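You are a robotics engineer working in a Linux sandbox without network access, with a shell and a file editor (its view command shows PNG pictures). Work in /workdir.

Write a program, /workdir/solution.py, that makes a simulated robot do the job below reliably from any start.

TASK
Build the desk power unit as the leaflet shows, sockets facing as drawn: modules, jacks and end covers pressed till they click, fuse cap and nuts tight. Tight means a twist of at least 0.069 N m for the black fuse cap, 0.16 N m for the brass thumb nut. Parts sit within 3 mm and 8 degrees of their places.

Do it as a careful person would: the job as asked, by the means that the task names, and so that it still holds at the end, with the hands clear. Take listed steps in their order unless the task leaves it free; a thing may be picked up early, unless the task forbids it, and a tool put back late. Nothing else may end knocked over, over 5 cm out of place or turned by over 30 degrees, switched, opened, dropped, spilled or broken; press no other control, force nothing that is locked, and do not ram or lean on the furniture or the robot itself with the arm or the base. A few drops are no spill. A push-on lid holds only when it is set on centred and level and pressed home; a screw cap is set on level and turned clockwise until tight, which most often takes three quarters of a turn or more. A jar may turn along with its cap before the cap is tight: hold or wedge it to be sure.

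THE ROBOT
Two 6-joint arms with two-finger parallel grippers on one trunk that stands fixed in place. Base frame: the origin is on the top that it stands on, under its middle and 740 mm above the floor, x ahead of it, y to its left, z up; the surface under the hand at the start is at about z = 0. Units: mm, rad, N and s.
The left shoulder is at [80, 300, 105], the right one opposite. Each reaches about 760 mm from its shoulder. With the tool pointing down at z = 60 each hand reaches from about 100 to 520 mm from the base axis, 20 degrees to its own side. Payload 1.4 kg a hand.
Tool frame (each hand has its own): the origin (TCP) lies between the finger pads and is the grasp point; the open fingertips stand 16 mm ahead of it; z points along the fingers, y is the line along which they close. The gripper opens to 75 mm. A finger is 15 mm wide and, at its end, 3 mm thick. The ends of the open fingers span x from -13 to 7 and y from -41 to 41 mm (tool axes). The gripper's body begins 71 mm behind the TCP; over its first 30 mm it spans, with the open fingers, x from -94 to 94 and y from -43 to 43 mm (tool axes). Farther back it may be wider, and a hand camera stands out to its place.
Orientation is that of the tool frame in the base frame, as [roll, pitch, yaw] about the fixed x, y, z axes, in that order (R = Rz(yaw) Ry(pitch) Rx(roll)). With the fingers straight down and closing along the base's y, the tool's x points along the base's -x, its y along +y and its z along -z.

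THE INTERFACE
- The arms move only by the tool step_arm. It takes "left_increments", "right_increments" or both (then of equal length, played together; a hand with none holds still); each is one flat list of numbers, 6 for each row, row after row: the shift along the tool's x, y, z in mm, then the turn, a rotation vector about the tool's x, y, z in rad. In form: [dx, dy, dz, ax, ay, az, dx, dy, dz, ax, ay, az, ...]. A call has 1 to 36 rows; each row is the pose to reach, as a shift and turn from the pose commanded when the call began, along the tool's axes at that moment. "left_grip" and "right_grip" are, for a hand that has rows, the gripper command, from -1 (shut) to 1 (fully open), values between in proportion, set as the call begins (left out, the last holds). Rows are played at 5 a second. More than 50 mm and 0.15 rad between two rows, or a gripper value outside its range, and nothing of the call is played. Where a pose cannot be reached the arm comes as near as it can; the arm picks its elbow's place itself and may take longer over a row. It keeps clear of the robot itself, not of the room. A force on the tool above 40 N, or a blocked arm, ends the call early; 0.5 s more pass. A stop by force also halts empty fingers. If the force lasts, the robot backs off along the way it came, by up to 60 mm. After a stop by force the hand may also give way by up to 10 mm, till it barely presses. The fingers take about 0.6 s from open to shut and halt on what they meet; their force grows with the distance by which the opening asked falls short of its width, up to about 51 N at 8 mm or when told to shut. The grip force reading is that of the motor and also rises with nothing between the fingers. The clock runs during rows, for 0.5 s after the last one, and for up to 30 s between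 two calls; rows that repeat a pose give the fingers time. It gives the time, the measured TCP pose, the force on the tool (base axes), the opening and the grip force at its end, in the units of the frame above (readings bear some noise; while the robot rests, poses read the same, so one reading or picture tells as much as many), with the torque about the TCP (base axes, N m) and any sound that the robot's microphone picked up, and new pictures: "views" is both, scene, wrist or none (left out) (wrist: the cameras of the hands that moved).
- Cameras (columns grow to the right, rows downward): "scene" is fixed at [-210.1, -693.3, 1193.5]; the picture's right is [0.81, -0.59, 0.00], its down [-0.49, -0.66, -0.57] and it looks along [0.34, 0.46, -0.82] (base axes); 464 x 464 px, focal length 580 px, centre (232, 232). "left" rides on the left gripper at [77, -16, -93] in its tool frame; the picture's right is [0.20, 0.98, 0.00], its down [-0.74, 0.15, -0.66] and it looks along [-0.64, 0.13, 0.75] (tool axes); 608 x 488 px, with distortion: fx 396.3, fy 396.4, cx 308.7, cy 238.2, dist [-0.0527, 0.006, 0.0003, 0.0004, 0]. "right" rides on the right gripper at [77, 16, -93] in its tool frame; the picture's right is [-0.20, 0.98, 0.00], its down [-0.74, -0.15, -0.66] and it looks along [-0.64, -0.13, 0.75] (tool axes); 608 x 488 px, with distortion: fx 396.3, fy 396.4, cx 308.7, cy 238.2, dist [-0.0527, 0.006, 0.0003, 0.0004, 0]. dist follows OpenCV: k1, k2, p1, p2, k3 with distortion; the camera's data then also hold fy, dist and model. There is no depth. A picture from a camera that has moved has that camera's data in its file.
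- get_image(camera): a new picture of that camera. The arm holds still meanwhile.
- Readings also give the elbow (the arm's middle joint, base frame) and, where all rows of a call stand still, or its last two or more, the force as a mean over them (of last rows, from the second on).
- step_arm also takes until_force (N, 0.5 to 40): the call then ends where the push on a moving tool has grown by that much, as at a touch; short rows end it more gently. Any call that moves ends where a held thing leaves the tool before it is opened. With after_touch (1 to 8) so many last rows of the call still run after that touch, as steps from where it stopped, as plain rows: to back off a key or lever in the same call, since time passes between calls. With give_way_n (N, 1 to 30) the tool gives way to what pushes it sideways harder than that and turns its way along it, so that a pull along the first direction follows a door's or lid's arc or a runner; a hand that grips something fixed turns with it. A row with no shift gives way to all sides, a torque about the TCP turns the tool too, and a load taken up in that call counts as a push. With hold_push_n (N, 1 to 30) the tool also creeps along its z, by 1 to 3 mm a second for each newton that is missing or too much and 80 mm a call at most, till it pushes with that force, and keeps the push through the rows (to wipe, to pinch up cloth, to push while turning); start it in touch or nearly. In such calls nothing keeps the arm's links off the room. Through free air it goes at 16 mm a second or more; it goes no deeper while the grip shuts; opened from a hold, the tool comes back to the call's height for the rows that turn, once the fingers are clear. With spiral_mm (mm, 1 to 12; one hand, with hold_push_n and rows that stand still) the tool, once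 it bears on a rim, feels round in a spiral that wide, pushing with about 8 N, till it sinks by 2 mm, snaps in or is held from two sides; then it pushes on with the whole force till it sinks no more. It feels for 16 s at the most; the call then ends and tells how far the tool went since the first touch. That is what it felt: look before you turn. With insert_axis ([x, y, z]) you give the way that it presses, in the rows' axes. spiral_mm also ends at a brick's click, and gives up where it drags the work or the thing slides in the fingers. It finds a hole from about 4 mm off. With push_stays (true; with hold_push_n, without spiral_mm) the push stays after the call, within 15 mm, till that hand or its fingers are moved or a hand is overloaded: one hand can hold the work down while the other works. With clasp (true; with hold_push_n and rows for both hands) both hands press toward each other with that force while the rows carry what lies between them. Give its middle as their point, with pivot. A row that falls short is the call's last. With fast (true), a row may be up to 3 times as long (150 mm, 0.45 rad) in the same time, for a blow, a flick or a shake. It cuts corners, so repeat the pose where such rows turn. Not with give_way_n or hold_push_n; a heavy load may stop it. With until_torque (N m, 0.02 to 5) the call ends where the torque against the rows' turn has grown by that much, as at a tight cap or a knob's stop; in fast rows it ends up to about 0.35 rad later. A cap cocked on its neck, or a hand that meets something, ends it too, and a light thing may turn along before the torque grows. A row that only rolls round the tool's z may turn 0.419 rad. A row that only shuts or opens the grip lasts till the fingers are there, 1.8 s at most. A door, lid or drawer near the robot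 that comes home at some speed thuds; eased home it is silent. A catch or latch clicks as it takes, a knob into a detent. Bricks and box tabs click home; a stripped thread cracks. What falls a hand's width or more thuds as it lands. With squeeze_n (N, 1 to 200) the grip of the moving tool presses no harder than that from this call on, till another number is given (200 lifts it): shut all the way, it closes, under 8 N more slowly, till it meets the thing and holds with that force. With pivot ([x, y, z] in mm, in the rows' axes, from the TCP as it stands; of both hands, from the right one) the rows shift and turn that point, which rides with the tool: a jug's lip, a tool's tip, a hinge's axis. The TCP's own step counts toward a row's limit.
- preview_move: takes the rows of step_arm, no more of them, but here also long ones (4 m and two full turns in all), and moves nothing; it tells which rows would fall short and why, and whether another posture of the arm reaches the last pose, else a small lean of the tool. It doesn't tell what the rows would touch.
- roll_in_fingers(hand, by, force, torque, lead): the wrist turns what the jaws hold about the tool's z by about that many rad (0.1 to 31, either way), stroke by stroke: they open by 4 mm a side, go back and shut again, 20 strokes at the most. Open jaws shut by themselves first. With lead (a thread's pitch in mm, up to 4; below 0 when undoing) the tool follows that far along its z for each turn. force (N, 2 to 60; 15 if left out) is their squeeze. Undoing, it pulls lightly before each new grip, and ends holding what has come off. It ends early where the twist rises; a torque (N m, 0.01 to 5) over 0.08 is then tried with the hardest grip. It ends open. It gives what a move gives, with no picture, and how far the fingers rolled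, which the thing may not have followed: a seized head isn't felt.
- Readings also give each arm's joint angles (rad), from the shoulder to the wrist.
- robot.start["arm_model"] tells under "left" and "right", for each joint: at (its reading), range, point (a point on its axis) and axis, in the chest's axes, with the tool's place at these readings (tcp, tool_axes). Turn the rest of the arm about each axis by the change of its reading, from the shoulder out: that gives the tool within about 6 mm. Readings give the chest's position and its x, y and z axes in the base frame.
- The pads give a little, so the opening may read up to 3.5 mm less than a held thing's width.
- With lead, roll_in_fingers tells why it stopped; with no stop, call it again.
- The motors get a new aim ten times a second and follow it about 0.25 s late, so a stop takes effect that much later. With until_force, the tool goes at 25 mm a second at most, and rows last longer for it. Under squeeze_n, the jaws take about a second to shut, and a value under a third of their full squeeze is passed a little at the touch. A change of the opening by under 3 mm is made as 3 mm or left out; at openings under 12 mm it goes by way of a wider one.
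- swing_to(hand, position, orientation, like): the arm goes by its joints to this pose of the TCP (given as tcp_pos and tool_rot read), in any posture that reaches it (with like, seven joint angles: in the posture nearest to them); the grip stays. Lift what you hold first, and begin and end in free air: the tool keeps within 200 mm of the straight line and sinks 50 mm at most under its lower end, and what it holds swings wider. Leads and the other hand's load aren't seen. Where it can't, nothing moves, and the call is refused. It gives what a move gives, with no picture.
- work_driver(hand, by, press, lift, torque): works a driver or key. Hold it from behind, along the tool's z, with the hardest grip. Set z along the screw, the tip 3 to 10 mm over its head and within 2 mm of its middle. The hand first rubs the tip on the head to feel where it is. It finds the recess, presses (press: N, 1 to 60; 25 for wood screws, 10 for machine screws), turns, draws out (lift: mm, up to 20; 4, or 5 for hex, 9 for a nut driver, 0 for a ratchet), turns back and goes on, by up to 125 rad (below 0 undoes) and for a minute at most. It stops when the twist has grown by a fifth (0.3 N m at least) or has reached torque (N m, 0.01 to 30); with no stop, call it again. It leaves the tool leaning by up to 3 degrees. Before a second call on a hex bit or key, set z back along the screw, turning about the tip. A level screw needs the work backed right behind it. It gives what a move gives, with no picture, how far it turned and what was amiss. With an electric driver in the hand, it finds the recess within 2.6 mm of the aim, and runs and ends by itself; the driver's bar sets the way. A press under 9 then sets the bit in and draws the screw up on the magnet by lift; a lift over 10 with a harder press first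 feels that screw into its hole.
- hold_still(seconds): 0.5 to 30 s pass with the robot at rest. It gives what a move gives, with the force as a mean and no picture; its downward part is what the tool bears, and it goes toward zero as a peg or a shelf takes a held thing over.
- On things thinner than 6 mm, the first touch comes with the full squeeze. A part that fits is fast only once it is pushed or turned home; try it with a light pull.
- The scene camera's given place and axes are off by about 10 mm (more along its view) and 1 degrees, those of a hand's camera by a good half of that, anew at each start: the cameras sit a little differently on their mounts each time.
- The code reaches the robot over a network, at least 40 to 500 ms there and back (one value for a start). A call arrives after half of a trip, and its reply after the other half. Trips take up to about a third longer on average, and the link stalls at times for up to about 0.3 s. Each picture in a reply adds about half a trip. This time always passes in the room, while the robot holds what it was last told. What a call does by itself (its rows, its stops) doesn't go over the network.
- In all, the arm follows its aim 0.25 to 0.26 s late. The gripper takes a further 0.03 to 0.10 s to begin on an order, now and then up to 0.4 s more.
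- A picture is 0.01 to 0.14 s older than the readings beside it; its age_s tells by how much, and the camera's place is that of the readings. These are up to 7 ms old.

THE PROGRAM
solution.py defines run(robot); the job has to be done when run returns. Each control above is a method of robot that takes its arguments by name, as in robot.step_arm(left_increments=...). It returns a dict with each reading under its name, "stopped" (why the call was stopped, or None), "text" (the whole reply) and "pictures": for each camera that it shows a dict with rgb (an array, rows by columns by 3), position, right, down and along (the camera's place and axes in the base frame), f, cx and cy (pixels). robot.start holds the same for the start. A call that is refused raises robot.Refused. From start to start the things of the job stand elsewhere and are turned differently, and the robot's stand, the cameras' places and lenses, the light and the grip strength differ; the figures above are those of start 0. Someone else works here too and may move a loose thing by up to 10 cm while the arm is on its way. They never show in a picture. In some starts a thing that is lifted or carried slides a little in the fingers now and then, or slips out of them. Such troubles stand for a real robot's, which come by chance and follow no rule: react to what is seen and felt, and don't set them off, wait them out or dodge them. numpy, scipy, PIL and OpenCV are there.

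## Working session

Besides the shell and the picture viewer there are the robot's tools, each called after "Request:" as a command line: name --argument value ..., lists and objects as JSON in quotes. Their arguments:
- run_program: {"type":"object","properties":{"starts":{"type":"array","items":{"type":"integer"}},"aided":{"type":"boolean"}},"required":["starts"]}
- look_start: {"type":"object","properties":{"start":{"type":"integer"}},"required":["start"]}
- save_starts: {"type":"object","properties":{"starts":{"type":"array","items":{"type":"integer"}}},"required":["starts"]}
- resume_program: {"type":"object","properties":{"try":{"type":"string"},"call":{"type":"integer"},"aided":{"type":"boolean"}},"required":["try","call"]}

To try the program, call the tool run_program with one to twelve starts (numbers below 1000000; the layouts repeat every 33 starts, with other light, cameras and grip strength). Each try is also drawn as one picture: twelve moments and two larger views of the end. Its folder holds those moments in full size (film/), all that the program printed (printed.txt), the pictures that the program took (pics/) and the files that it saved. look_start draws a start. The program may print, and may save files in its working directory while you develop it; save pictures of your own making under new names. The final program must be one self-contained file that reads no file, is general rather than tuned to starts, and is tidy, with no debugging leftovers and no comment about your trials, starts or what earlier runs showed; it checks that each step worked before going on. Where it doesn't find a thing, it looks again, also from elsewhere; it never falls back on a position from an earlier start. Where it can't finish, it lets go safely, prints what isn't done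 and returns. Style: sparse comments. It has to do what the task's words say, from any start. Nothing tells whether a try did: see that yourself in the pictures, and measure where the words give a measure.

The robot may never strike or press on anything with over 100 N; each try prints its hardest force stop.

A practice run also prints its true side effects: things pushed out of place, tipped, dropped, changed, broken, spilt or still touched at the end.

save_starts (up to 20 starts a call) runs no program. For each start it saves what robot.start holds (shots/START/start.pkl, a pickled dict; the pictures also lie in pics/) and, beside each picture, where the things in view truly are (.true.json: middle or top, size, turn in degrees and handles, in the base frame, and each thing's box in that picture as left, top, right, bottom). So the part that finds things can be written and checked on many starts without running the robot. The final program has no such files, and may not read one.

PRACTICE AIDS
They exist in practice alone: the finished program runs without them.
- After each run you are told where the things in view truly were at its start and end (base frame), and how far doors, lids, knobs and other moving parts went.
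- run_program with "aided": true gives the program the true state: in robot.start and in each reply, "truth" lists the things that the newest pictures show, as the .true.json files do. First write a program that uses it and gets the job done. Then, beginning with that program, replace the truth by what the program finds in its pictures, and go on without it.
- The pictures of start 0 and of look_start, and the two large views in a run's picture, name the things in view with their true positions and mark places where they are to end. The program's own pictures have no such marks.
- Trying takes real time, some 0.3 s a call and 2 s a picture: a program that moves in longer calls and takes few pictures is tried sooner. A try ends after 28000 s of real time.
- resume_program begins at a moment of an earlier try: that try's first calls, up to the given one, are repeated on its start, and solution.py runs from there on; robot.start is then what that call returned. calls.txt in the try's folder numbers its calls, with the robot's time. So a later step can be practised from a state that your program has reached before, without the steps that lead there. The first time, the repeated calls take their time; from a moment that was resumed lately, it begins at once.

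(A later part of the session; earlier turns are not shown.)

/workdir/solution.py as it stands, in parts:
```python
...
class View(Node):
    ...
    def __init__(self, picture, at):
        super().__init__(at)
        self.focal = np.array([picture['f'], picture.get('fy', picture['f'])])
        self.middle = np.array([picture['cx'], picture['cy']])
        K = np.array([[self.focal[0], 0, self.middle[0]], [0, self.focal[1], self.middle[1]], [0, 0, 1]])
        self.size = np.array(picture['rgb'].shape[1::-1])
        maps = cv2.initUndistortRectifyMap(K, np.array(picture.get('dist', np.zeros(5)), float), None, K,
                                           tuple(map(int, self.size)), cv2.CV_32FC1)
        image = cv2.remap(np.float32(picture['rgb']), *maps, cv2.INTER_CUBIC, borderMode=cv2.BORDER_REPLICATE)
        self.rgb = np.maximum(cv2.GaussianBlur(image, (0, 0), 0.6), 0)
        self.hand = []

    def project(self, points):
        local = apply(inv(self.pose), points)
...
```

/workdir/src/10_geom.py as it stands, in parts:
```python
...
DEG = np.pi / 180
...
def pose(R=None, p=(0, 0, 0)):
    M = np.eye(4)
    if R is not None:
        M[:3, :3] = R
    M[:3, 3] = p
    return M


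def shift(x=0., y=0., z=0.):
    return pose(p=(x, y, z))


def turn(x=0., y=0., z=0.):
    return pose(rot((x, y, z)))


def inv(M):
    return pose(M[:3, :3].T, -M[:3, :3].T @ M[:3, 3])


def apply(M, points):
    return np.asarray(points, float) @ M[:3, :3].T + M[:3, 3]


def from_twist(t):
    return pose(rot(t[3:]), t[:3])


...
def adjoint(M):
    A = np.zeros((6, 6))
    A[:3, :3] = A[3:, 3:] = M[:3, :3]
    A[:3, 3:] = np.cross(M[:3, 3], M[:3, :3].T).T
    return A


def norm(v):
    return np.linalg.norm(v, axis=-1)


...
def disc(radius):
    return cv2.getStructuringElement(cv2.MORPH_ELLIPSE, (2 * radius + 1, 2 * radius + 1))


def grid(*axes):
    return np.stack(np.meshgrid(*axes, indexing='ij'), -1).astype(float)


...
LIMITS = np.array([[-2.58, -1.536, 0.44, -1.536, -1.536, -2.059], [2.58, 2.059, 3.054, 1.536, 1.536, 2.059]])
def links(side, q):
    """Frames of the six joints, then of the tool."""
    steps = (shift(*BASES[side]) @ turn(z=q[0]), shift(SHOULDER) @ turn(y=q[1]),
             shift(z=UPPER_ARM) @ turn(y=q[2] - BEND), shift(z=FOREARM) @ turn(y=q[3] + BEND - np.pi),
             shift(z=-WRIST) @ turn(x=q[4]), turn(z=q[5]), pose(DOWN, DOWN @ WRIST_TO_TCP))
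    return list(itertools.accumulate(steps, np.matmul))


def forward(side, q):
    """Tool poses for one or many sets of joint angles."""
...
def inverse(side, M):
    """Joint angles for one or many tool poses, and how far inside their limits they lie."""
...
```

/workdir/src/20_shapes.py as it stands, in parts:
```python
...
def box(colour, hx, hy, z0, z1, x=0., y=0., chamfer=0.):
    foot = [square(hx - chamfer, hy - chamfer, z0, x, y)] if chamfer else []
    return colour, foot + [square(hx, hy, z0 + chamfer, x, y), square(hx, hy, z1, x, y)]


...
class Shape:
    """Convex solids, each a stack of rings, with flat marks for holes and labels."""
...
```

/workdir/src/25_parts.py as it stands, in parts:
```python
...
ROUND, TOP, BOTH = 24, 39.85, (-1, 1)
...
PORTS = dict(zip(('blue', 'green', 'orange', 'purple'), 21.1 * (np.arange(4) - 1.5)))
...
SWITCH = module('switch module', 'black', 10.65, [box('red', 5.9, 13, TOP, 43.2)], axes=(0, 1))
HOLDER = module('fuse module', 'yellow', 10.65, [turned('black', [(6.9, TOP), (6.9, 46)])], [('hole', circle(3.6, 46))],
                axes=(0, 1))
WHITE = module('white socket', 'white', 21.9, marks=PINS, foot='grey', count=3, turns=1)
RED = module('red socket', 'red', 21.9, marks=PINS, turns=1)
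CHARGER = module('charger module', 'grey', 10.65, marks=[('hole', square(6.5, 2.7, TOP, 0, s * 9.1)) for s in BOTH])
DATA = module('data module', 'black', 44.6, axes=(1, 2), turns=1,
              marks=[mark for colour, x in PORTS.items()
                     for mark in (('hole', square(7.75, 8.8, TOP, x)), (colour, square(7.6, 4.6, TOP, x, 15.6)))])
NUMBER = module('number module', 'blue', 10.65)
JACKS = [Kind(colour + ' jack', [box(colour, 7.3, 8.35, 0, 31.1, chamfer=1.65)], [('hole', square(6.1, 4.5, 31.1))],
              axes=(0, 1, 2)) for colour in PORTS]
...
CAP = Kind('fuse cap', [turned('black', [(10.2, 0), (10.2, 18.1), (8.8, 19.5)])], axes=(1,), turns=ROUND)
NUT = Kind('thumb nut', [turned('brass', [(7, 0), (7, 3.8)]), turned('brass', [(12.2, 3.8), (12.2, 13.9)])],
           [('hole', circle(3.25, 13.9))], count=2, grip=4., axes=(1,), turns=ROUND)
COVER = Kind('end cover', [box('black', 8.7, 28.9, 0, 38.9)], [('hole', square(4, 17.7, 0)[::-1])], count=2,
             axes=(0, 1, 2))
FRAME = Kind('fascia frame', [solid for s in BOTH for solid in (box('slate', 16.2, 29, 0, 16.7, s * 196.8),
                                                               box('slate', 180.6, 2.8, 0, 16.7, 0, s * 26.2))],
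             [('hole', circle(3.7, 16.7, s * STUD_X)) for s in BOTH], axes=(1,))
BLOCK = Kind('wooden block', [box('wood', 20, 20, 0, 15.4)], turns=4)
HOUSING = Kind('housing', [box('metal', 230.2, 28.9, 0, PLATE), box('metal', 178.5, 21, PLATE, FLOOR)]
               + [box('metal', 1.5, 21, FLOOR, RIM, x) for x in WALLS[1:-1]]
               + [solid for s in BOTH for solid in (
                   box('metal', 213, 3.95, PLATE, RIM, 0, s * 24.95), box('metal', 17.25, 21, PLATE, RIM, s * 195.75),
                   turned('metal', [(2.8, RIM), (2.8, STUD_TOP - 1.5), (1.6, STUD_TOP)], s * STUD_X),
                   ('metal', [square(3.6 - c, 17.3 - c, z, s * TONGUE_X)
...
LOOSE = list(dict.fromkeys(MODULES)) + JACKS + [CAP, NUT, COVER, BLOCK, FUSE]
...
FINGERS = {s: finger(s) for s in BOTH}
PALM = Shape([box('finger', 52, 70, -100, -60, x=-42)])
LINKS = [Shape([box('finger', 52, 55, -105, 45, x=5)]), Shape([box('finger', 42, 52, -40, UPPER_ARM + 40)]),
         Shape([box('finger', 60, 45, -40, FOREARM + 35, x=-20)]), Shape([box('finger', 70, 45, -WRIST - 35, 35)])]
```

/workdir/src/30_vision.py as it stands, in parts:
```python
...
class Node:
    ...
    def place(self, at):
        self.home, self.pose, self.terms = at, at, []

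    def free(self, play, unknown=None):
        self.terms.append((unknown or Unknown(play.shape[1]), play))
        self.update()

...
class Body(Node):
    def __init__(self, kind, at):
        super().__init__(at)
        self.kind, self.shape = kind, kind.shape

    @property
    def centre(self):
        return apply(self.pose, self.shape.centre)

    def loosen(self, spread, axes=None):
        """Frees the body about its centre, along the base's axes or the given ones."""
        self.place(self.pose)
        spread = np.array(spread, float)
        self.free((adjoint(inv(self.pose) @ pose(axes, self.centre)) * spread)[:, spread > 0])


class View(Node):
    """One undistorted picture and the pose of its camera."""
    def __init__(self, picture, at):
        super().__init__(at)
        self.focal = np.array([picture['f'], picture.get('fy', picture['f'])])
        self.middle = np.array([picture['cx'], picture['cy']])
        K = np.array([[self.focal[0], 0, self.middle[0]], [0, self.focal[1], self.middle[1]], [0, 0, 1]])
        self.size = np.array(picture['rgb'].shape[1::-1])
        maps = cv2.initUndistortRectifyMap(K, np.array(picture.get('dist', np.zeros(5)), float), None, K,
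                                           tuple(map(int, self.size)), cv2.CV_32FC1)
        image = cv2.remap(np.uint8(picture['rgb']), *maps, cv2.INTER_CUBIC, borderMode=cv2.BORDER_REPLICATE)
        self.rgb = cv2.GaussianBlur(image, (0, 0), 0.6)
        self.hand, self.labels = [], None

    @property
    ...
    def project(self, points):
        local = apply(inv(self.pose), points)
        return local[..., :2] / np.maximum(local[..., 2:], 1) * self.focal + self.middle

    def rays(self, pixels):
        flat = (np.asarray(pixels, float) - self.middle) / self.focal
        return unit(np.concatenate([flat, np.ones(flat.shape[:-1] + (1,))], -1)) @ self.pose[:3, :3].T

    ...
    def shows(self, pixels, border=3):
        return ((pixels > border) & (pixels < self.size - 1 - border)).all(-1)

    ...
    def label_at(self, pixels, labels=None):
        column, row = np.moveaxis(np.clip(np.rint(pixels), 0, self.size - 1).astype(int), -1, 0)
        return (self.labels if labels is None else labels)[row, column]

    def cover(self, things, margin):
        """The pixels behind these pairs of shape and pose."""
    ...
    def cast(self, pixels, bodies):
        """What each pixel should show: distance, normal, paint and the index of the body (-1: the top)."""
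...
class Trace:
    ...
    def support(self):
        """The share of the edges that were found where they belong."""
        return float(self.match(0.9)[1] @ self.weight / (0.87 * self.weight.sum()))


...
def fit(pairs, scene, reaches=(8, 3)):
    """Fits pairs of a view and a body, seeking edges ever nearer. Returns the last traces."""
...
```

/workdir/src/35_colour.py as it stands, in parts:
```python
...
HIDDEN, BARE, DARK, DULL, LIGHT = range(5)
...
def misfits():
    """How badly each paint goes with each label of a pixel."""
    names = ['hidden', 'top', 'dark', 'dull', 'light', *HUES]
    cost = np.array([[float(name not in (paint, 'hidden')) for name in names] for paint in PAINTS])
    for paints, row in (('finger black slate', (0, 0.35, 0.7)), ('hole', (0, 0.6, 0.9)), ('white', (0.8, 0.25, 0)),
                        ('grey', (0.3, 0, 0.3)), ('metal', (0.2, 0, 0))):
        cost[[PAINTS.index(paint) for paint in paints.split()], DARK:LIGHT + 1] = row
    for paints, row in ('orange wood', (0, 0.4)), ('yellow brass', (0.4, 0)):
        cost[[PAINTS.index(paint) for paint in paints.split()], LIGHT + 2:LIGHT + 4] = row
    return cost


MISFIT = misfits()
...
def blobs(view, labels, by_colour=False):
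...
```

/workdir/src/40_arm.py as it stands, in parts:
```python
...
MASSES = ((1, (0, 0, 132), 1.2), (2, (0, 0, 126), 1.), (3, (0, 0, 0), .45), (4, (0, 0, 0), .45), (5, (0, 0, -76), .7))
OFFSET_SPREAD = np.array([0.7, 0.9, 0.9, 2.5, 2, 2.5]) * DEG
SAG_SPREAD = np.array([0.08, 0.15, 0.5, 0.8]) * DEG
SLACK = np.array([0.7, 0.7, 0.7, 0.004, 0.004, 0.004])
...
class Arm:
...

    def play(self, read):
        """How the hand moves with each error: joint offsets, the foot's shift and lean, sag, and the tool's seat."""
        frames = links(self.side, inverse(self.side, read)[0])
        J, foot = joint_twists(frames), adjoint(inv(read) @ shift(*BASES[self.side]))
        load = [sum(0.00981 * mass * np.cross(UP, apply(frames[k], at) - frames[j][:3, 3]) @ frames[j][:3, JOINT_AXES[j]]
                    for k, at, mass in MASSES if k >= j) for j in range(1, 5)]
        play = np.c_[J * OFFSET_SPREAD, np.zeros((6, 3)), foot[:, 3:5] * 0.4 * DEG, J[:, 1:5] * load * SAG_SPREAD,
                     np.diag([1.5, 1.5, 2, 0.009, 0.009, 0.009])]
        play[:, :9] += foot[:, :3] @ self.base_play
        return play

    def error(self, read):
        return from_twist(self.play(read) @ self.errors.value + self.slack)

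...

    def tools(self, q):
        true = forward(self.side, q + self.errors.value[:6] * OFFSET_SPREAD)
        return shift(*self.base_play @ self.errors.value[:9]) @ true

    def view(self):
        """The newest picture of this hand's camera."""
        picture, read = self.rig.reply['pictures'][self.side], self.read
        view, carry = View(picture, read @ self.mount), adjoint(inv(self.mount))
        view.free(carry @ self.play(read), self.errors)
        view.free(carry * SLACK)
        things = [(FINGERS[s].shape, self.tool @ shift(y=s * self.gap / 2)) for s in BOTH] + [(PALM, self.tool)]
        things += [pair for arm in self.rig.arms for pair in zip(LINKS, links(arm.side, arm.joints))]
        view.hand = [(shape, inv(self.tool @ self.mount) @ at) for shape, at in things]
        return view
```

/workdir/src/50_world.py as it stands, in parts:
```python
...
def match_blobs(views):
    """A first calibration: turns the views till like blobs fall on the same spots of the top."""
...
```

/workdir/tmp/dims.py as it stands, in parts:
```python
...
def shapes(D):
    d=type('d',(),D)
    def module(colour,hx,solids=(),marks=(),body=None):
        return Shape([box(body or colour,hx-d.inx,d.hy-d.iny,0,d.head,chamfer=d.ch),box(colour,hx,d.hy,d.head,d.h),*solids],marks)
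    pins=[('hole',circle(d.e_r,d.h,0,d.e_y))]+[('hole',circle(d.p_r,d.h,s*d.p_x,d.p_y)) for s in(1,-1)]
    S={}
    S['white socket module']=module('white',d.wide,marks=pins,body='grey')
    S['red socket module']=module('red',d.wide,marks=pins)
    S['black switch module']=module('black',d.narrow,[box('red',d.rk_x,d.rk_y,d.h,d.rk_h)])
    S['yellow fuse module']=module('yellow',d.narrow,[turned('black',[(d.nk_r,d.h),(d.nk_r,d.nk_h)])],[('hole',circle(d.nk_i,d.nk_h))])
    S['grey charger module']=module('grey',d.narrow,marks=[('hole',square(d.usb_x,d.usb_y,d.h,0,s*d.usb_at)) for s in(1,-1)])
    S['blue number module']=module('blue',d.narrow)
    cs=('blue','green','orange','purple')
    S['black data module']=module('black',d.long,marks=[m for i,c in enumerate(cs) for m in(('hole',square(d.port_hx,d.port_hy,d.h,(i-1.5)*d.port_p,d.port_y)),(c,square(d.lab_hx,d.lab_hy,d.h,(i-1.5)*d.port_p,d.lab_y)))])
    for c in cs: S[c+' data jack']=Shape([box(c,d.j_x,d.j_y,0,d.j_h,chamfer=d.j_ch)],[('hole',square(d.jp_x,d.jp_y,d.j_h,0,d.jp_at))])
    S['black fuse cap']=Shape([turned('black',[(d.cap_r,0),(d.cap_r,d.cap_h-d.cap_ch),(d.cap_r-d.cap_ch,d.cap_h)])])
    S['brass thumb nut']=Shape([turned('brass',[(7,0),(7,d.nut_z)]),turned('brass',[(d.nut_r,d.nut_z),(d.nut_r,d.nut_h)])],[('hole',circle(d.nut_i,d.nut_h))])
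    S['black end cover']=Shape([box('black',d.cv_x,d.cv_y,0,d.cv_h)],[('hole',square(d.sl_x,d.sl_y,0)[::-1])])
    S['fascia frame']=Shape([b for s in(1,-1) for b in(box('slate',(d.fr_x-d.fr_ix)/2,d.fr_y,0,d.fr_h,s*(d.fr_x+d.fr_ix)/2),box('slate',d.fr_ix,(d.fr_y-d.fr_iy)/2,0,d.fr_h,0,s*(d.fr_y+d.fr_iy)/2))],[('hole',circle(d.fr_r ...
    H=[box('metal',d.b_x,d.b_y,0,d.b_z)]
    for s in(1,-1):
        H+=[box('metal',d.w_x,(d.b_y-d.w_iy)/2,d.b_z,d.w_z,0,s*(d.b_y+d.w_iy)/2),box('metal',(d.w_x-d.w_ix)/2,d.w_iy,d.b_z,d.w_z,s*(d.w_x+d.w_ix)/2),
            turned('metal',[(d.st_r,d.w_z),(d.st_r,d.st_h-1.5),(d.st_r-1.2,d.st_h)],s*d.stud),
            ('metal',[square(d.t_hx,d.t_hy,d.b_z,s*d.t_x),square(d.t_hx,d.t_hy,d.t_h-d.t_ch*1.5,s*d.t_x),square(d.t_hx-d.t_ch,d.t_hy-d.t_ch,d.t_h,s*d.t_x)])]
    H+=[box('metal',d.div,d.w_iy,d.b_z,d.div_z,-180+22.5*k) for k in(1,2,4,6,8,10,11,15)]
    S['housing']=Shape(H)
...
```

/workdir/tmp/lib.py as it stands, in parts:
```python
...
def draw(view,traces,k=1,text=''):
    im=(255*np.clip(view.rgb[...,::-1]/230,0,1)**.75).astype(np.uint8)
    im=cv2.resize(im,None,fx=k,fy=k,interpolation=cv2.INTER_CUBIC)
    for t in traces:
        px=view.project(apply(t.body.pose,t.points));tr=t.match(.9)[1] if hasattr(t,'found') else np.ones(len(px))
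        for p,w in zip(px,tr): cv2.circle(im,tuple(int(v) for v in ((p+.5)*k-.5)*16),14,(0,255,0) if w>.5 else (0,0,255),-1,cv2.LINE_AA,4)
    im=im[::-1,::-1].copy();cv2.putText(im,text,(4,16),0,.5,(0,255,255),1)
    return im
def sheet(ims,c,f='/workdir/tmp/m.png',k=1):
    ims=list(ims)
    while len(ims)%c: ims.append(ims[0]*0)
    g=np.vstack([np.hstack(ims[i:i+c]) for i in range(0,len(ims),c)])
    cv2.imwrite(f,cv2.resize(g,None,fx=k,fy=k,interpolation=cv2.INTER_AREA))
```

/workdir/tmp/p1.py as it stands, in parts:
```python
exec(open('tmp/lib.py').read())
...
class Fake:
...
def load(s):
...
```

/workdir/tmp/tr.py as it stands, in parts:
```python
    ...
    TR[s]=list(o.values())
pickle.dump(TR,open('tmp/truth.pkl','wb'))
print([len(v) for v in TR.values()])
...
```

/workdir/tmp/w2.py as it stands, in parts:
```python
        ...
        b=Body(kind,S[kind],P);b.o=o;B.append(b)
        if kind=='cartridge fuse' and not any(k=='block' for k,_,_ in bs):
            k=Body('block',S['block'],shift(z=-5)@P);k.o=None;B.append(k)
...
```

View /workdir/tmp/m.png

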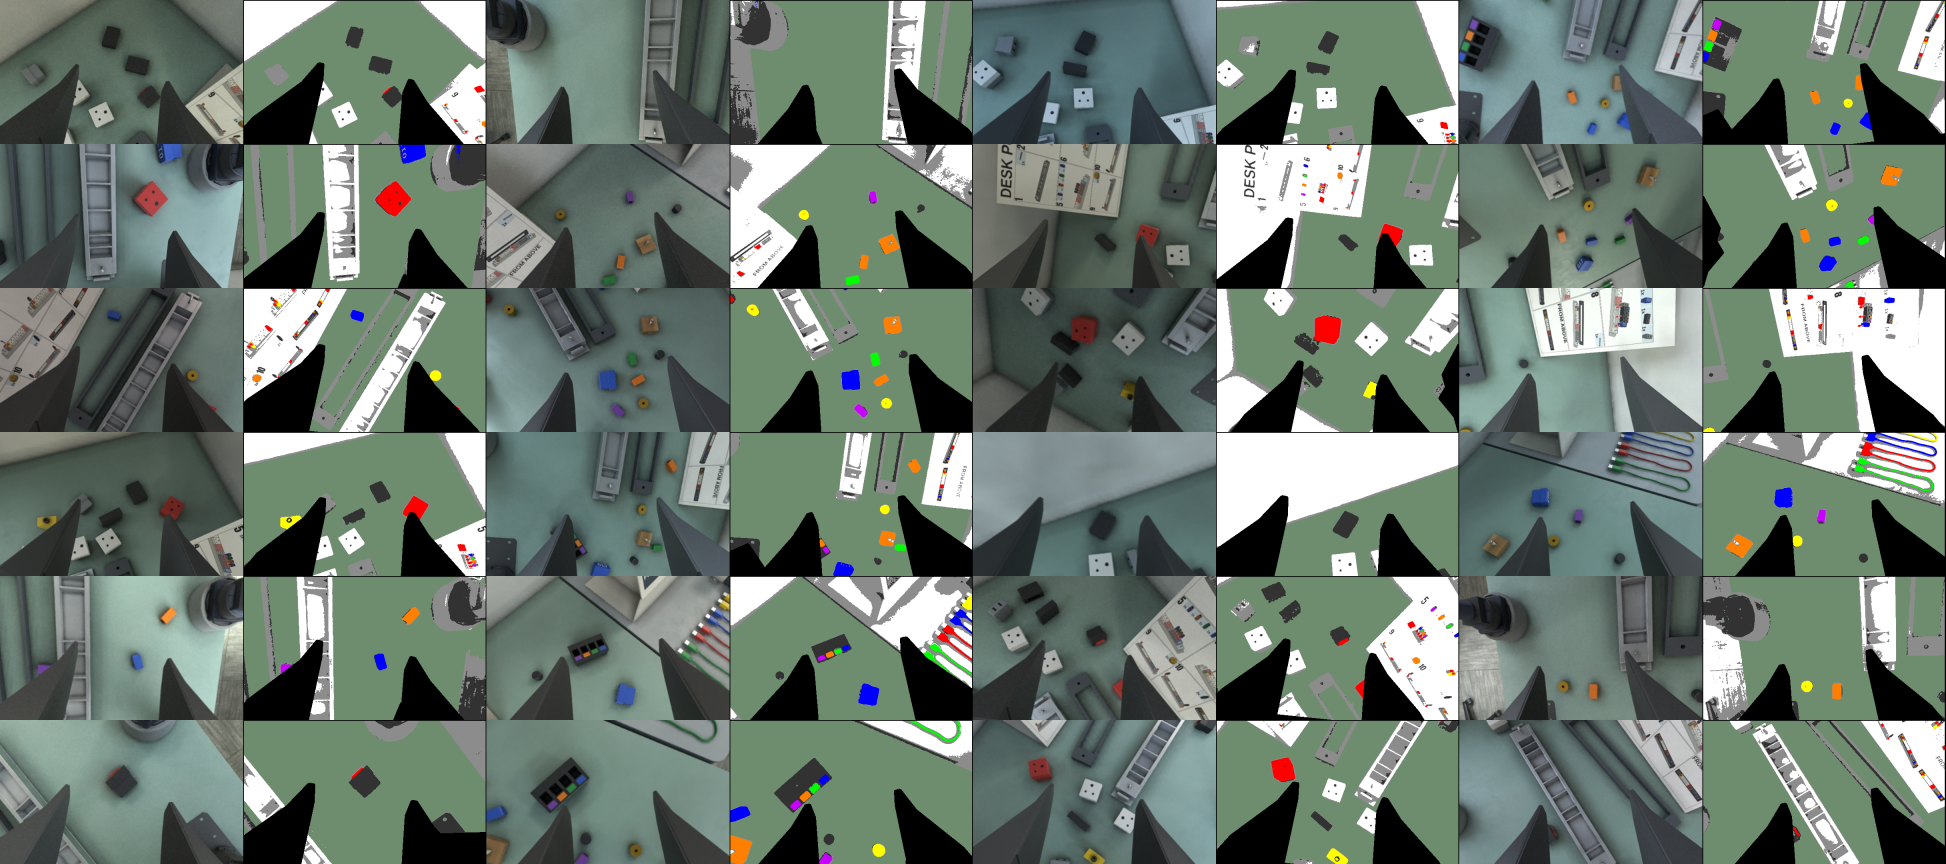

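```bash
cd /workdir && export OMP_NUM_THREADS=1 && python3 - <<'EOF'
s=open('src/35_colour.py').read()
s=s.replace("(('finger black slate', (0, 0.35, 0.7))","(('finger black', (0, 0.35, 0.7))").replace("('metal', (0.2, 0, 0))):","('metal', (0.2, 0, 0)), ('slate', (0, 0, 0.5))):")
open('src/35_colour.py','w').write(s)
s=open('src/40_arm.py').read()
s=s.replace("[0.7, 0.9, 0.9, 2.5, 2, 2.5]","[0.6, 0.8, 0.8, 3, 2.5, 3.5]")
a=s.index("    @property\n    def tool(self)");b=s.index("    def play(")
s=s[:a]+"    @property\n    def tool(self):\n        return self.truly(self.read)\n\n"+s[b:]
a=s.index("    def error(self, read)")
s=s[:a]+'''    def tools(self, q):
        """Quickly, for many joint readings: about where the tool truly is."""
        true = forward(self.side, q + self.errors.value[:6] * OFFSET_SPREAD)
        return shift(*self.base_play @ self.errors.value[:9]) @ true

    def solve(self, tools):
        """Quickly, for many true poses: the joint readings and their room to the limits."""
        q, margin = inverse(self.side, shift(*-self.base_play @ self.errors.value[:9]) @ tools)
        q = q - self.errors.value[:6] * OFFSET_SPREAD
        return q, np.minimum(margin + 0.02, np.minimum(q - LIMITS[0], LIMITS[1] - q).min(-1))

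    def truly(self, read):
        rest = self.play(read)[:, 9:] @ self.errors.value[9:] + self.slack
        return self.tools(inverse(self.side, read)[0]) @ from_twist(rest)

    def aim(self, tool):
        """The reading at which the tool truly has this pose."""
        read = forward(self.side, self.solve(tool)[0])
        for _ in range(2):
            read = read @ inv(self.truly(read)) @ tool
        return read

    def anchor(self, view, slack, learn=False):
        """Sets a view where the readings say, free to give by `slack` and, to learn, with the arm's errors."""
        carry = adjoint(inv(self.mount))
        view.place(self.truly(view.read) @ self.mount)
        if learn:
            play = carry @ self.play(view.read)
            view.place(view.pose @ inv(from_twist(play @ self.errors.value)))
            view.free(play, self.errors)
        view.free(carry * slack)

    def view(self):
        """The newest picture of this hand's camera."""
        tool = self.tool
        view = View(self.rig.reply['pictures'][self.side], tool @ self.mount)
        view.arm, view.read = self, self.read
        things = [(FINGERS[s].shape, tool @ shift(y=s * self.gap / 2)) for s in BOTH] + [(PALM, tool)]
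        things += [pair for arm in self.rig.arms for pair in zip(LINKS, links(arm.side, arm.joints))]
        things += [(HAND, arm.read) for arm in self.rig.arms if arm is not self]
        view.hand = [(shape, inv(view.pose) @ at) for shape, at in things]
        return view


'''
open('src/40_arm.py','w').write(s)
s=open('src/25_parts.py').read()
s=s.replace("LINKS = [","HAND = Shape([box('finger', 100, 62, -200, 16)])\nLINKS = [")
open('src/25_parts.py','w').write(s)
s=open('src/30_vision.py').read()
s=s.replace("        self.hand, self.labels = [], None\n","        self.hand = []\n        self.labels = self.arm = self.read = None\n")
open('src/30_vision.py','w').write(s)
EOF
cat > src/55_find.py <<'EOF'
# ---------------------------------------------------------------- finding things

CELL, CORNER, CELLS = 2., np.array([-260., -900.]), (560, 900)
ON_TOP = np.array([1., 1, 0, 0, 0, 0.03])


def cells(points):
    return (points[..., :2] - CORNER) / CELL


def fill(image, points, value):
    cv2.fillConvexPoly(image, cv2.convexHull(np.int32(points[:, 1::-1] * 16 + 0.5)), value, shift=4)


def overhead(view, labels, z):
    """The labels of a view laid onto the map at a height."""
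    K = np.array([[view.focal[0], 0, view.middle[0]], [0, view.focal[1], view.middle[1]], [0, 0, 1]])
    H = K @ inv(view.pose)[:3] @ np.array([[0, CELL, CORNER[0]], [CELL, 0, CORNER[1]], [0, 0, z], [0, 0, 1]])
    steep = view.rays(grid(*[np.arange(4, n, 8) for n in view.size]))[..., 2].T < -0.45
    labels = labels * cv2.resize(np.uint8(steep), labels.shape[::-1])
    return cv2.warpPerspective(labels, H, CELLS[::-1], flags=cv2.INTER_NEAREST | cv2.WARP_INVERSE_MAP)


def unexplained(view, bodies, margin=2):
    return view.labels * ~(view.cover([(b.shape, b.pose) for b in bodies], margin) & (view.labels > BARE))


def find_long(kind, views, bodies):
    """Slides and turns the footprint of the housing or the frame over what the views show."""
    maps = np.array([overhead(view, unexplained(view, bodies), 8) for view in views])
    field = np.float32(((maps > BARE).sum(0) - (maps == BARE).sum(0)) / ((maps > HIDDEN).sum(0) + 0.3))
    field = cv2.resize(field, None, fx=0.5, fy=0.5, interpolation=cv2.INTER_AREA)
    found = []
    for yaw in np.arange(-180, 0, 1.5) * DEG:
        inside = np.zeros((131, 131), np.uint8)
        for solid in kind.shape.solids:
            fill(inside, apply(turn(z=yaw), solid) / (2 * CELL) + 65, 1)
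        ring = cv2.dilate(inside, disc(3)) - cv2.dilate(inside, disc(1))
        _, score, _, at = cv2.minMaxLoc(cv2.filter2D(field, -1, np.float32(inside / inside.sum() - ring / ring.sum())))
        found.append((score, shift(*CORNER + (np.array(at[::-1]) * 2 + 0.5) * CELL) @ turn(z=yaw)))
    score, at = max(found, key=lambda pair: pair[0])
    return Body(kind, at) if score > 0.7 else None


def agreement(view, body, scene):
    """By how many pixels the colours go better with the body than without it, and how many it shows."""
    outline = view.project(apply(body.pose, body.shape.points))
    low, high = np.clip(outline.min(0), 0, view.size), np.clip(outline.max(0), 0, view.size)
    step = max(np.sqrt(np.prod(high - low) / 900), 1)
    pixels = grid(np.arange(low[0], high[0], step), np.arange(low[1], high[1], step)).reshape(-1, 2)
    _, _, paint, owner = view.cast(pixels, [body] + [b for b in scene if b is not body])
    labels = view.label_at(pixels)
    own = (owner == 0) & (labels != HIDDEN)
    return np.array([(MISFIT[0, labels] - MISFIT[paint, labels])[own].sum(), own.sum()]) * step ** 2


def near(bodies, spot, reach):
    return [b for b in bodies if norm(b.centre - spot) < b.shape.radius + reach]


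def compare(guesses, views, scene, reaches=(6, 3)):
    """Fits rival guesses at one thing. Returns those that hold, the best first, each after its score."""
    rows = []
    for body in guesses:
        body.loosen(4 * ON_TOP)
        traces = fit([(view, body) for view in views], scene, reaches)
        rows.append([sum(t.support() * t.weight.sum() for t in traces), sum(t.weight.sum() for t in traces),
                     *sum(agreement(view, body, scene) for view in views)])
    found, sought, gain, area = np.array(rows).T + 1e-6
    scores = (found - 0.55 * sought) / sought.max() + gain / area.max()
    good = (found > 0.55 * sought) & (gain > 0.5 * area) & (area > 40)
    return [(scores[i], guesses[i]) for i in np.argsort(-scores) if good[i]]


def discover(views, bodies, kinds, most=3):
    """New bodies of these kinds for blobs that the known ones leave unexplained, each judged in `most` views."""
    new, tried = [], []
    for by_colour in False, True:
        found = [b for view in views for b in blobs(view, unexplained(view, bodies + new), by_colour)]
        for blob in sorted(found, key=lambda b: b.range / (b.alone ** 3 * np.sqrt(b.steep))):
            spot, scene = blob.spot, near(bodies + new, blob.spot, 120)
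            if np.mean(blob.view.cast(blob.pixels, scene)[3] >= 0) > 0.3 or sum(norm(t - spot) < 25 for t in tried) > 2:
                continue
            labels = {v: v.label_at(v.project(spot)) for v in views if v is not blob.view and norm(v.eye - spot) < 700}
            others = sorted((v for v in labels if labels[v] > BARE), key=lambda v: norm(v.eye - spot))
            if list(labels.values()).count(BARE) > len(others) + 1:
                continue
            guesses = sorted((guess for kind in kinds for guess in blob.guesses(kind)), key=lambda pair: pair[0])
            guesses = [body for misfit, body in guesses[:20] if misfit < min(1.5 * guesses[0][0] + 0.8, 6)]
            if guesses:
                rivals = compare(guesses, [blob.view] + others[:most - 1], scene)
                new += [body for _, body in rivals if not any(overlap(body, other) for other in scene)][:1]
                tried.append(spot)
    return new


def overlap(body, other):
    inner = body.shape.centre + np.array([0, 0.4, 0.75])[:, None, None] * (body.shape.points - body.shape.centre)
    depth = apply(inv(other.pose) @ body.pose, inner.reshape(-1, 3)) @ other.shape.normals.T - other.shape.offsets
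    return bool((np.maximum.reduceat(depth, other.shape.starts, 1) < 0).any())


def in_sight(view, bodies, reach):
    return [b for b in near(bodies, view.eye, reach) if view.shows(view.project(apply(b.pose, b.shape.points))).any()]


def calibrate(views, bodies, reaches):
    """Fits the arms' errors and all bodies to all views at once."""
    for view in views:
        view.arm.anchor(view, SLACK, learn=True)
    for body in bodies:
        body.loosen(8 * ON_TOP)
    traces = fit([(view, body) for view in views for body in in_sight(view, bodies, 560)], bodies, reaches)
    for node in views + bodies:
        node.place(node.pose)
    return traces


EOF
cat > tmp/p2.py <<'EOF'
__name__='x'
exec(open('tmp/p1.py').read())
TR=pickle.load(open('tmp/truth.pkl','rb'))
NM={'cartridge fuse':BLOCK,'fascia frame':FRAME,'black switch module':SWITCH,'yellow fuse module':HOLDER,'white socket module':WHITE,'red socket module':RED,'grey charger module':CHARGER,'black data module':DATA,'blue number module':NUMBER,'black fuse cap':CAP,'brass thumb nut':NUT,'black end cover':COVER,**{c+' data jack':k for c,k in zip(PORTS,JACKS)}}
def check(s,B):
    E=[];out=[]
    for t in TR[s]:
        c=[b for b in B if b.kind is NM[t['name']] and norm((b.centre-t['centre'])[:2])<25]
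        if not c: out.append(f"MISS {t['name']} {t['centre']}");continue
        b=c[0];E.append((b.centre-t['centre'])[:2]);tilt=np.arccos(b.pose[2,2])/DEG
        if abs(tilt-t['tilt'])>10 or abs(b.pose[2,1])>.5: out.append(f"rest {t['name']} {tilt:.0f}")
        else:
            y=np.arctan2(-b.pose[1,2],-b.pose[0,2]) if tilt>40 else np.arctan2(b.pose[1,0],b.pose[0,0]);p=360 if tilt>40 else 360/len(b.kind.twins)
            d=(y/DEG-t['yaw']+p/2)%p-p/2
            if abs(d)>8 and b.kind is not BLOCK:out.append(f"yaw {t['name']} {d:.0f}")
    for k in LOOSE[:-1]+[HOUSING]:
        c=[b for b in B if b.kind is k]
        if len(c)!=k.count: out.append(f'count {k.name} {[b.centre.round().tolist() for b in c]}')
    return f'err {np.mean(E,0)} sd {np.std(E,0)} {out}'
def over(v,B,T,k=1):
    im=draw(v,[t for t in T if t.view is v],k)
    for b in B:
        p=(v.size-v.project(b.centre))*k;cv2.putText(im,b.kind.name.split()[0],(int(p[0])+12,int(p[1])),0,.45,(0,255,255),1)
    return im
ims=[]
for s in map(int,sys.argv[1:]):
    t=time.time();rig,V=load(s)
    for v in V:v.arm.anchor(v,SLACK,True)
    match_blobs(V)
    for v in V:v.place(v.pose)
    B=[]
    for k in(HOUSING,FRAME):
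        b=find_long(k,V,B)
        if b:B.append(b)
    t1=time.time();B+=discover(V,B,LOOSE[:-1],1);t2=time.time()
    T=calibrate(V,B,(12,6,3));t3=time.time()
    print(s,'first',check(s,B))
    B=B[:2];B+=discover(V,B,LOOSE[:-1],3);t4=time.time()
    T=calibrate(V,B,(6,3))
    print(s,check(s,B),np.diff([t,t1,t2,t3,t4,time.time()]).round(1),np.quantile([t.support() for t in T],[.05,.25,.5]))
    print('    ',*[a.errors.value[:6]*OFFSET_SPREAD/DEG for a in rig.arms],B[0].pose[:2,3],B[0].pose[0,0]/DEG)
    ims+=[over(v,B,T) for v in(V[8],V[11])]
sheet(ims,4,k=.7)
EOF
python3 tmp/p2.py 0 1 6 7 8 9
```

```text
Traceback (most recent call last):
  File "/workdir/tmp/p2.py", line 27, in <module>
    t=time.time();rig,V=load(s)
                        ~~~~^^^
  File "<string>", line 18, in load
  File "/workdir/src/50_world.py", line 34, in match_blobs
    unknowns = list(dict.fromkeys(view.terms[0][0] for view in views))
                    ~~~~~~~~~~~~~^^^^^^^^^^^^^^^^^^^^^^^^^^^^^^^^^^^^
  File "/workdir/src/50_world.py", line 34, in <genexpr>
    unknowns = list(dict.fromkeys(view.terms[0][0] for view in views))
                                  ~~~~~~~~~~^^^
IndexError: list index out of range
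```

```bash
cd /workdir && export OMP_NUM_THREADS=1 && sed -i '/^    match_blobs(V)$/d' tmp/p1.py && (python3 tmp/p2.py 11 13 16 20 24 28 > tmp/o2.txt 2>&1 & python3 tmp/p2.py 0 1 6 7 8 9; wait; cat tmp/o2.txt)
```

```text
0 first err [-0.81 -0.38] sd [0.72 0.86] ['yaw purple data jack 180', 'rest black fuse cap 90']
0 err [-0.66 -0.44] sd [0.7  0.81] ['MISS black fuse cap [476.0, -430.0, 10.0]', 'count fuse cap []'] [2.3 3.6 1.6 6.3 1. ] [0.77 0.85 0.9 ]
     [-0.19 -0.06 -0.48 -1.55  0.38 -0.94] [-0.11 -0.1  -0.46  1.23  0.12  2.22] [282.89  -2.18] -0.06418413770423238
1 first err [-0.97  0.94] sd [0.71 0.58] ['MISS white socket module [188.0, 544.0, 20.0]', 'yaw blue data jack -180', 'count white socket [[311.0, 427.0, 20.0], [397.0, 443.0, 20.0]]', 'count charger module [[186.0, 543.0, 10.0], [235.0, 620.0, 10.0]]', 'count fuse cap [[125.0, 48.0, 10.0], [-59.0, 115.0, 10.0]]', 'count end cover [[393.0, 522.0, 19.0], [437.0, 598.0, 9.0], [72.0, -229.0, 9.0], [86.0, 383.0, 29.0]]']
1 err [-0.52  0.52] sd [0.66 0.56] ['MISS white socket module [188.0, 544.0, 20.0]', 'MISS black fuse cap [127.0, 46.0, 10.0]', 'count white socket [[311.0, 427.0, 20.0], [397.0, 443.0, 20.0]]', 'count charger module [[186.0, 543.0, 10.0], [236.0, 619.0, 10.0]]', 'count fuse cap []', 'count end cover [[393.0, 521.0, 19.0], [438.0, 598.0, 9.0], [73.0, -229.0, 9.0], [79.0, 382.0, 29.0]]'] [2.3 4.3 1.7 8.  1.1] [0.64 0.78 0.88]
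     [ 0.2   0.17 -0.09  0.34 -1.64  6.35] [ 0.24  0.48 -0.3   2.53 -1.69  1.31] [283.37 148.8 ] -0.198957186455783
6 first err [-0.07 -0.38] sd [0.39 0.48] ['rest white socket module 84', 'yaw green data jack -180', 'MISS black fuse cap [355.0, -503.0, 10.0]', 'count charger module [[307.0, 511.0, 10.0], [48.0, -222.0, 10.0]]', 'count fuse cap [[88.0, 382.0, 10.0], [86.0, -211.0, 10.0]]']
6 err [-0.11 -0.36] sd [0.68 0.67] ['rest white socket module 84', 'MISS black fuse cap [355.0, -503.0, 10.0]', 'count charger module [[307.0, 511.0, 10.0], [48.0, -222.0, 10.0]]', 'count fuse cap [[88.0, 381.0, 10.0], [85.0, -211.0, 10.0]]'] [2.2 3.8 1.8 6.9 1.2] [0.63 0.85 0.91]
     [-0.39  0.43 -0.44  1.7   0.93 -0.79] [ 0.25 -0.07 -0.38 -1.45 -0.84  0.37] [233.48  -2.69] 0.06791531950874193
7 first err [-0.55  1.02] sd [1.56 0.79] ['rest white socket module 180', 'yaw blue data jack -179', 'yaw green data jack -180', 'yaw purple data jack -180', 'MISS black fuse cap [106.0, -489.0, 10.0]', 'count charger module [[276.0, 266.0, 20.0], [277.0, 74.0, 20.0]]', 'count fuse cap []']
7 err [-0.92  0.88] sd [2.1  0.93] ['yaw blue data jack -179', 'yaw green data jack -180', 'MISS black fuse cap [106.0, -489.0, 10.0]', 'count green jack [[391.0, -602.0, 7.0], [303.0, -801.0, 16.0]]', 'count fuse cap []'] [2.3 4.1 1.9 6.3 1.2] [0.74 0.84 0.88]
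     [ 1.29  0.06  0.35 -5.81 -4.04 -1.13] [-0.21  0.04 -0.19 -0.89 -0.33  0.69] [ 283.22 -151.01] -0.3352618643190146
8 first err [-2.17  0.07] sd [1.24 0.49] ['MISS black switch module [153.0, 345.0, 22.0]', 'yaw green data jack 180', 'yaw orange data jack 180', 'rest black fuse cap 90', 'yaw black end cover 180', 'count switch module []', 'count green jack [[393.0, -158.0, 7.0], [303.0, -500.0, 7.0]]']
8 err [-2.2   0.06] sd [1.2  0.53] ['MISS black switch module [153.0, 345.0, 22.0]', 'MISS black fuse cap [464.0, -182.0, 10.0]', 'yaw black end cover 180', 'count switch module []', 'count charger module [[291.0, 653.0, 10.0], [46.0, 220.0, 10.0]]', 'count fuse cap []'] [2.2 4.  1.7 6.3 1.1] [0.68 0.82 0.89]
     [-0.16  0.18 -0.26  0.04  0.99 -1.8 ] [ 0.03  0.44 -0.19 -0.63  0.2   2.91] [281.61 148.16] 0.20183240749779613
9 first err [0.01 0.92] sd [1.02 0.55] ['MISS white socket module [124.0, 570.0, 20.0]', 'yaw blue data jack -180', 'yaw purple data jack -179', 'count white socket [[273.0, 348.0, 20.0], [485.0, 366.0, 20.0]]', 'count charger module [[123.0, 562.0, 20.0], [394.0, 593.0, 10.0], [123.0, 588.0, 20.0]]', 'count fuse cap [[390.0, -119.0, 10.0], [47.0, -389.0, 10.0], [-154.0, 274.0, 10.0]]', 'count end cover [[402.0, 434.0, 19.0], [365.0, 519.0, 19.0], [78.0, 383.0, 29.0]]']
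9 err [0.07 0.79] sd [0.82 0.44] ['MISS white socket module [124.0, 570.0, 20.0]', 'MISS black fuse cap [390.0, -120.0, 10.0]', 'count white socket [[273.0, 348.0, 20.0], [485.0, 366.0, 20.0]]', 'count charger module [[123.0, 561.0, 20.0], [394.0, 593.0, 10.0], [123.0, 587.0, 20.0]]', 'count fuse cap [[48.0, -389.0, 10.0], [-153.0, 274.0, 10.0]]', 'count end cover [[401.0, 434.0, 19.0], [364.0, 519.0, 19.0], [78.0, 382.0, 29.0]]'] [2.2 3.6 1.7 5.4 1.1] [0.62 0.77 0.84]
     [ 0.35 -0.01 -0.39 -0.48 -2.03  2.26] [-0.07 -0.06 -0.36  0.43 -0.26  2.17] [183.87  99.16] -0.11861534867653387
11 first err [-0.64 -0.32] sd [1.26 0.61] ['MISS blue number module [302.0, -279.0, 11.0]', 'yaw green data jack -179', 'count number module []', 'count blue jack [[69.0, 90.0, 7.0], [295.0, -291.0, 7.0], [292.0, -265.0, 16.0]]', 'count fuse cap [[405.0, -246.0, 10.0], [88.0, -384.0, 10.0]]']
11 err [-0.41 -0.27] sd [0.99 0.55] ['MISS blue number module [302.0, -279.0, 11.0]', 'count number module []', 'count blue jack [[69.0, 90.0, 7.0], [295.0, -292.0, 7.0]]', 'count fuse cap [[405.0, -246.0, 10.0], [88.0, -385.0, 10.0]]'] [2.4 4.4 1.9 6.6 1.1] [0.59 0.83 0.9 ]
     [-0.31 -0.49 -0.3  -1.08  1.13 -0.93] [-0.05  0.45 -0.14 -0.43  0.95 -1.81] [283.27 147.83] 0.08584780403817402
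13 first err [-0.73  0.06] sd [0.64 0.36] ['MISS black data module [429.0, -236.0, 20.0]', 'yaw green data jack -179', 'count data module []', 'count end cover [[337.0, 490.0, 9.0], [466.0, 303.0, 9.0], [48.0, 230.0, 9.0], [422.0, -249.0, 9.0]]']
13 err [-1.01 -0.15] sd [0.64 0.45] ['MISS black data module [429.0, -236.0, 20.0]', 'MISS black fuse cap [231.0, -439.0, 10.0]', 'count data module []', 'count fuse cap []', 'count end cover [[337.0, 490.0, 9.0], [466.0, 303.0, 9.0], [48.0, 230.0, 9.0], [422.0, -249.0, 9.0]]'] [2.7 3.1 1.7 5.8 1.1] [0.6  0.8  0.89]
     [-0.21  0.18 -0.46  2.83  0.59 -1.31] [ 0.33  0.11 -0.39 -1.17 -1.41  1.48] [282.9  -51.92] -0.012261781399789244
16 first err [-0.03  1.03] sd [2.24 0.56] ['yaw black switch module 81', 'yaw blue data jack -180', 'rest black end cover 90', 'count switch module [[526.0, 479.0, 11.0], [74.0, -221.0, 11.0]]', 'count green jack [[282.0, -131.0, 7.0], [303.0, -496.0, 7.0]]', 'count fuse cap [[555.0, -202.0, 10.0], [87.0, 211.0, 10.0], [439.0, 414.0, 10.0], [72.0, 391.0, 10.0]]']
16 err [0.48 0.69] sd [0.3  0.42] ['yaw black switch module -83', 'MISS white socket module [343.0, 511.0, 20.0]', 'count switch module [[525.0, 477.0, 11.0], [74.0, -221.0, 11.0]]', 'count white socket [[256.0, 435.0, 20.0], [130.0, 533.0, 20.0]]', 'count charger module [[343.0, 500.0, 20.0], [303.0, 642.0, 20.0]]', 'count fuse cap [[87.0, 210.0, 10.0], [68.0, 390.0, 10.0]]'] [2.7 3.6 1.8 6.5 1.1] [0.58 0.74 0.85]
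     [ 0.    0.19 -0.56 -2.66 -0.47  1.  ] [ 0.15 -0.01 -0.65  1.8  -0.98  1.13] [284.55 148.89] -0.03476282941287316
20 first err [0.68 0.16] sd [0.86 0.67] ['MISS white socket module [153.0, 431.0, 20.0]', 'rest black data module 180', 'yaw purple data jack 180', 'count white socket [[325.0, 481.0, 20.0], [360.0, 382.0, 20.0]]', 'count charger module [[334.0, 574.0, 20.0], [146.0, 421.0, 20.0]]', 'count end cover [[430.0, 505.0, 19.0], [429.0, 591.0, 9.0], [77.0, -381.0, 29.0]]']
20 err [ 0.58 -0.29] sd [0.4  0.36] ['MISS white socket module [153.0, 431.0, 20.0]', 'MISS black fuse cap [393.0, -185.0, 10.0]', 'count white socket [[325.0, 480.0, 20.0], [360.0, 381.0, 20.0]]', 'count charger module [[334.0, 573.0, 20.0], [146.0, 421.0, 20.0]]', 'count fuse cap []', 'count end cover [[430.0, 504.0, 19.0], [429.0, 590.0, 9.0], [77.0, -382.0, 29.0]]'] [2.2 3.6 1.7 5.9 1.1] [0.71 0.83 0.89]
     [ 0.65  0.32 -0.09  0.23 -2.18  5.08] [-0.45  0.11 -0.1   0.39  2.09 -4.21] [284.38  98.04] -0.06363487323399562
24 first err [-0.59  0.57] sd [1.45 1.13] ['rest purple data jack 180', 'count switch module [[111.0, 68.0, 11.0], [72.0, -220.0, 11.0]]']
24 err [-0.67  0.72] sd [1.14 0.77] [] [2.8 4.  1.8 6.4 1.1] [0.76 0.84 0.9 ]
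     [ 0.15  0.01 -0.35  0.93 -1.85 -1.28] [-0.19  0.15 -0.21  1.62  0.19  3.35] [283.1   48.99] -0.23488233578937312
28 first err [ 2.39 -0.57] sd [0.59 0.5 ] ['MISS black fuse cap [57.0, -505.0, 10.0]', 'count charger module [[321.0, 355.0, 10.0], [453.0, 325.0, 10.0]]']
28 err [ 1.71 -0.21] sd [0.93 0.49] ['MISS black fuse cap [57.0, -505.0, 10.0]', 'count charger module [[319.0, 355.0, 10.0], [451.0, 325.0, 10.0]]', 'count end cover [[342.0, 233.0, 19.0]]'] [2.1 3.2 1.6 5.8 1. ] [0.7  0.84 0.9 ]
     [-0.1   0.2  -0.37 -0.14  0.53  0.47] [-0.1  -0.1  -0.22  2.44  0.51  0.45] [ 285.36 -102.25] 0.1426792157637898
```

```bash
cd /workdir && export OMP_NUM_THREADS=1 && cat > tmp/p3.py <<'EOF'
import sys;A=sys.argv[1:];sys.argv=sys.argv[:1]
exec(open('tmp/p2.py').read().replace('sheet(ims,4,k=.7)',''))
ims=[]
for a in A:
    s,x,y=map(int,a.split(','));rig,V=load(s)
    for v in V:v.arm.anchor(v,SLACK,True)
    match_blobs(V);c=np.array([x,y,12.])
    vs=sorted([v for v in V if v.label_at(v.project(c))>0],key=lambda v:norm(v.eye-c))[:3]
    row=[]
    for v in vs:
        p=v.project(c);f=lambda im,m:cv2.warpAffine(im,np.array([[1.6,0,80-1.6*p[0]],[0,1.6,80-1.6*p[1]]]),(160,160),flags=m)
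        row+=[f(v.rgb[...,::-1],cv2.INTER_CUBIC),f(LC[v.labels],cv2.INTER_NEAREST)]
    ims+=row+[np.zeros((160,160,3),np.uint8)]*(6-len(row))
sheet(ims,12)
EOF
python3 tmp/p3.py 0,476,-430 1,127,46 1,188,544 9,124,570 8,153,345 11,302,-279 13,429,-236 16,525,477 16,343,511 20,153,431 28,451,325 9,70,-385
```

```text
(no output)
```

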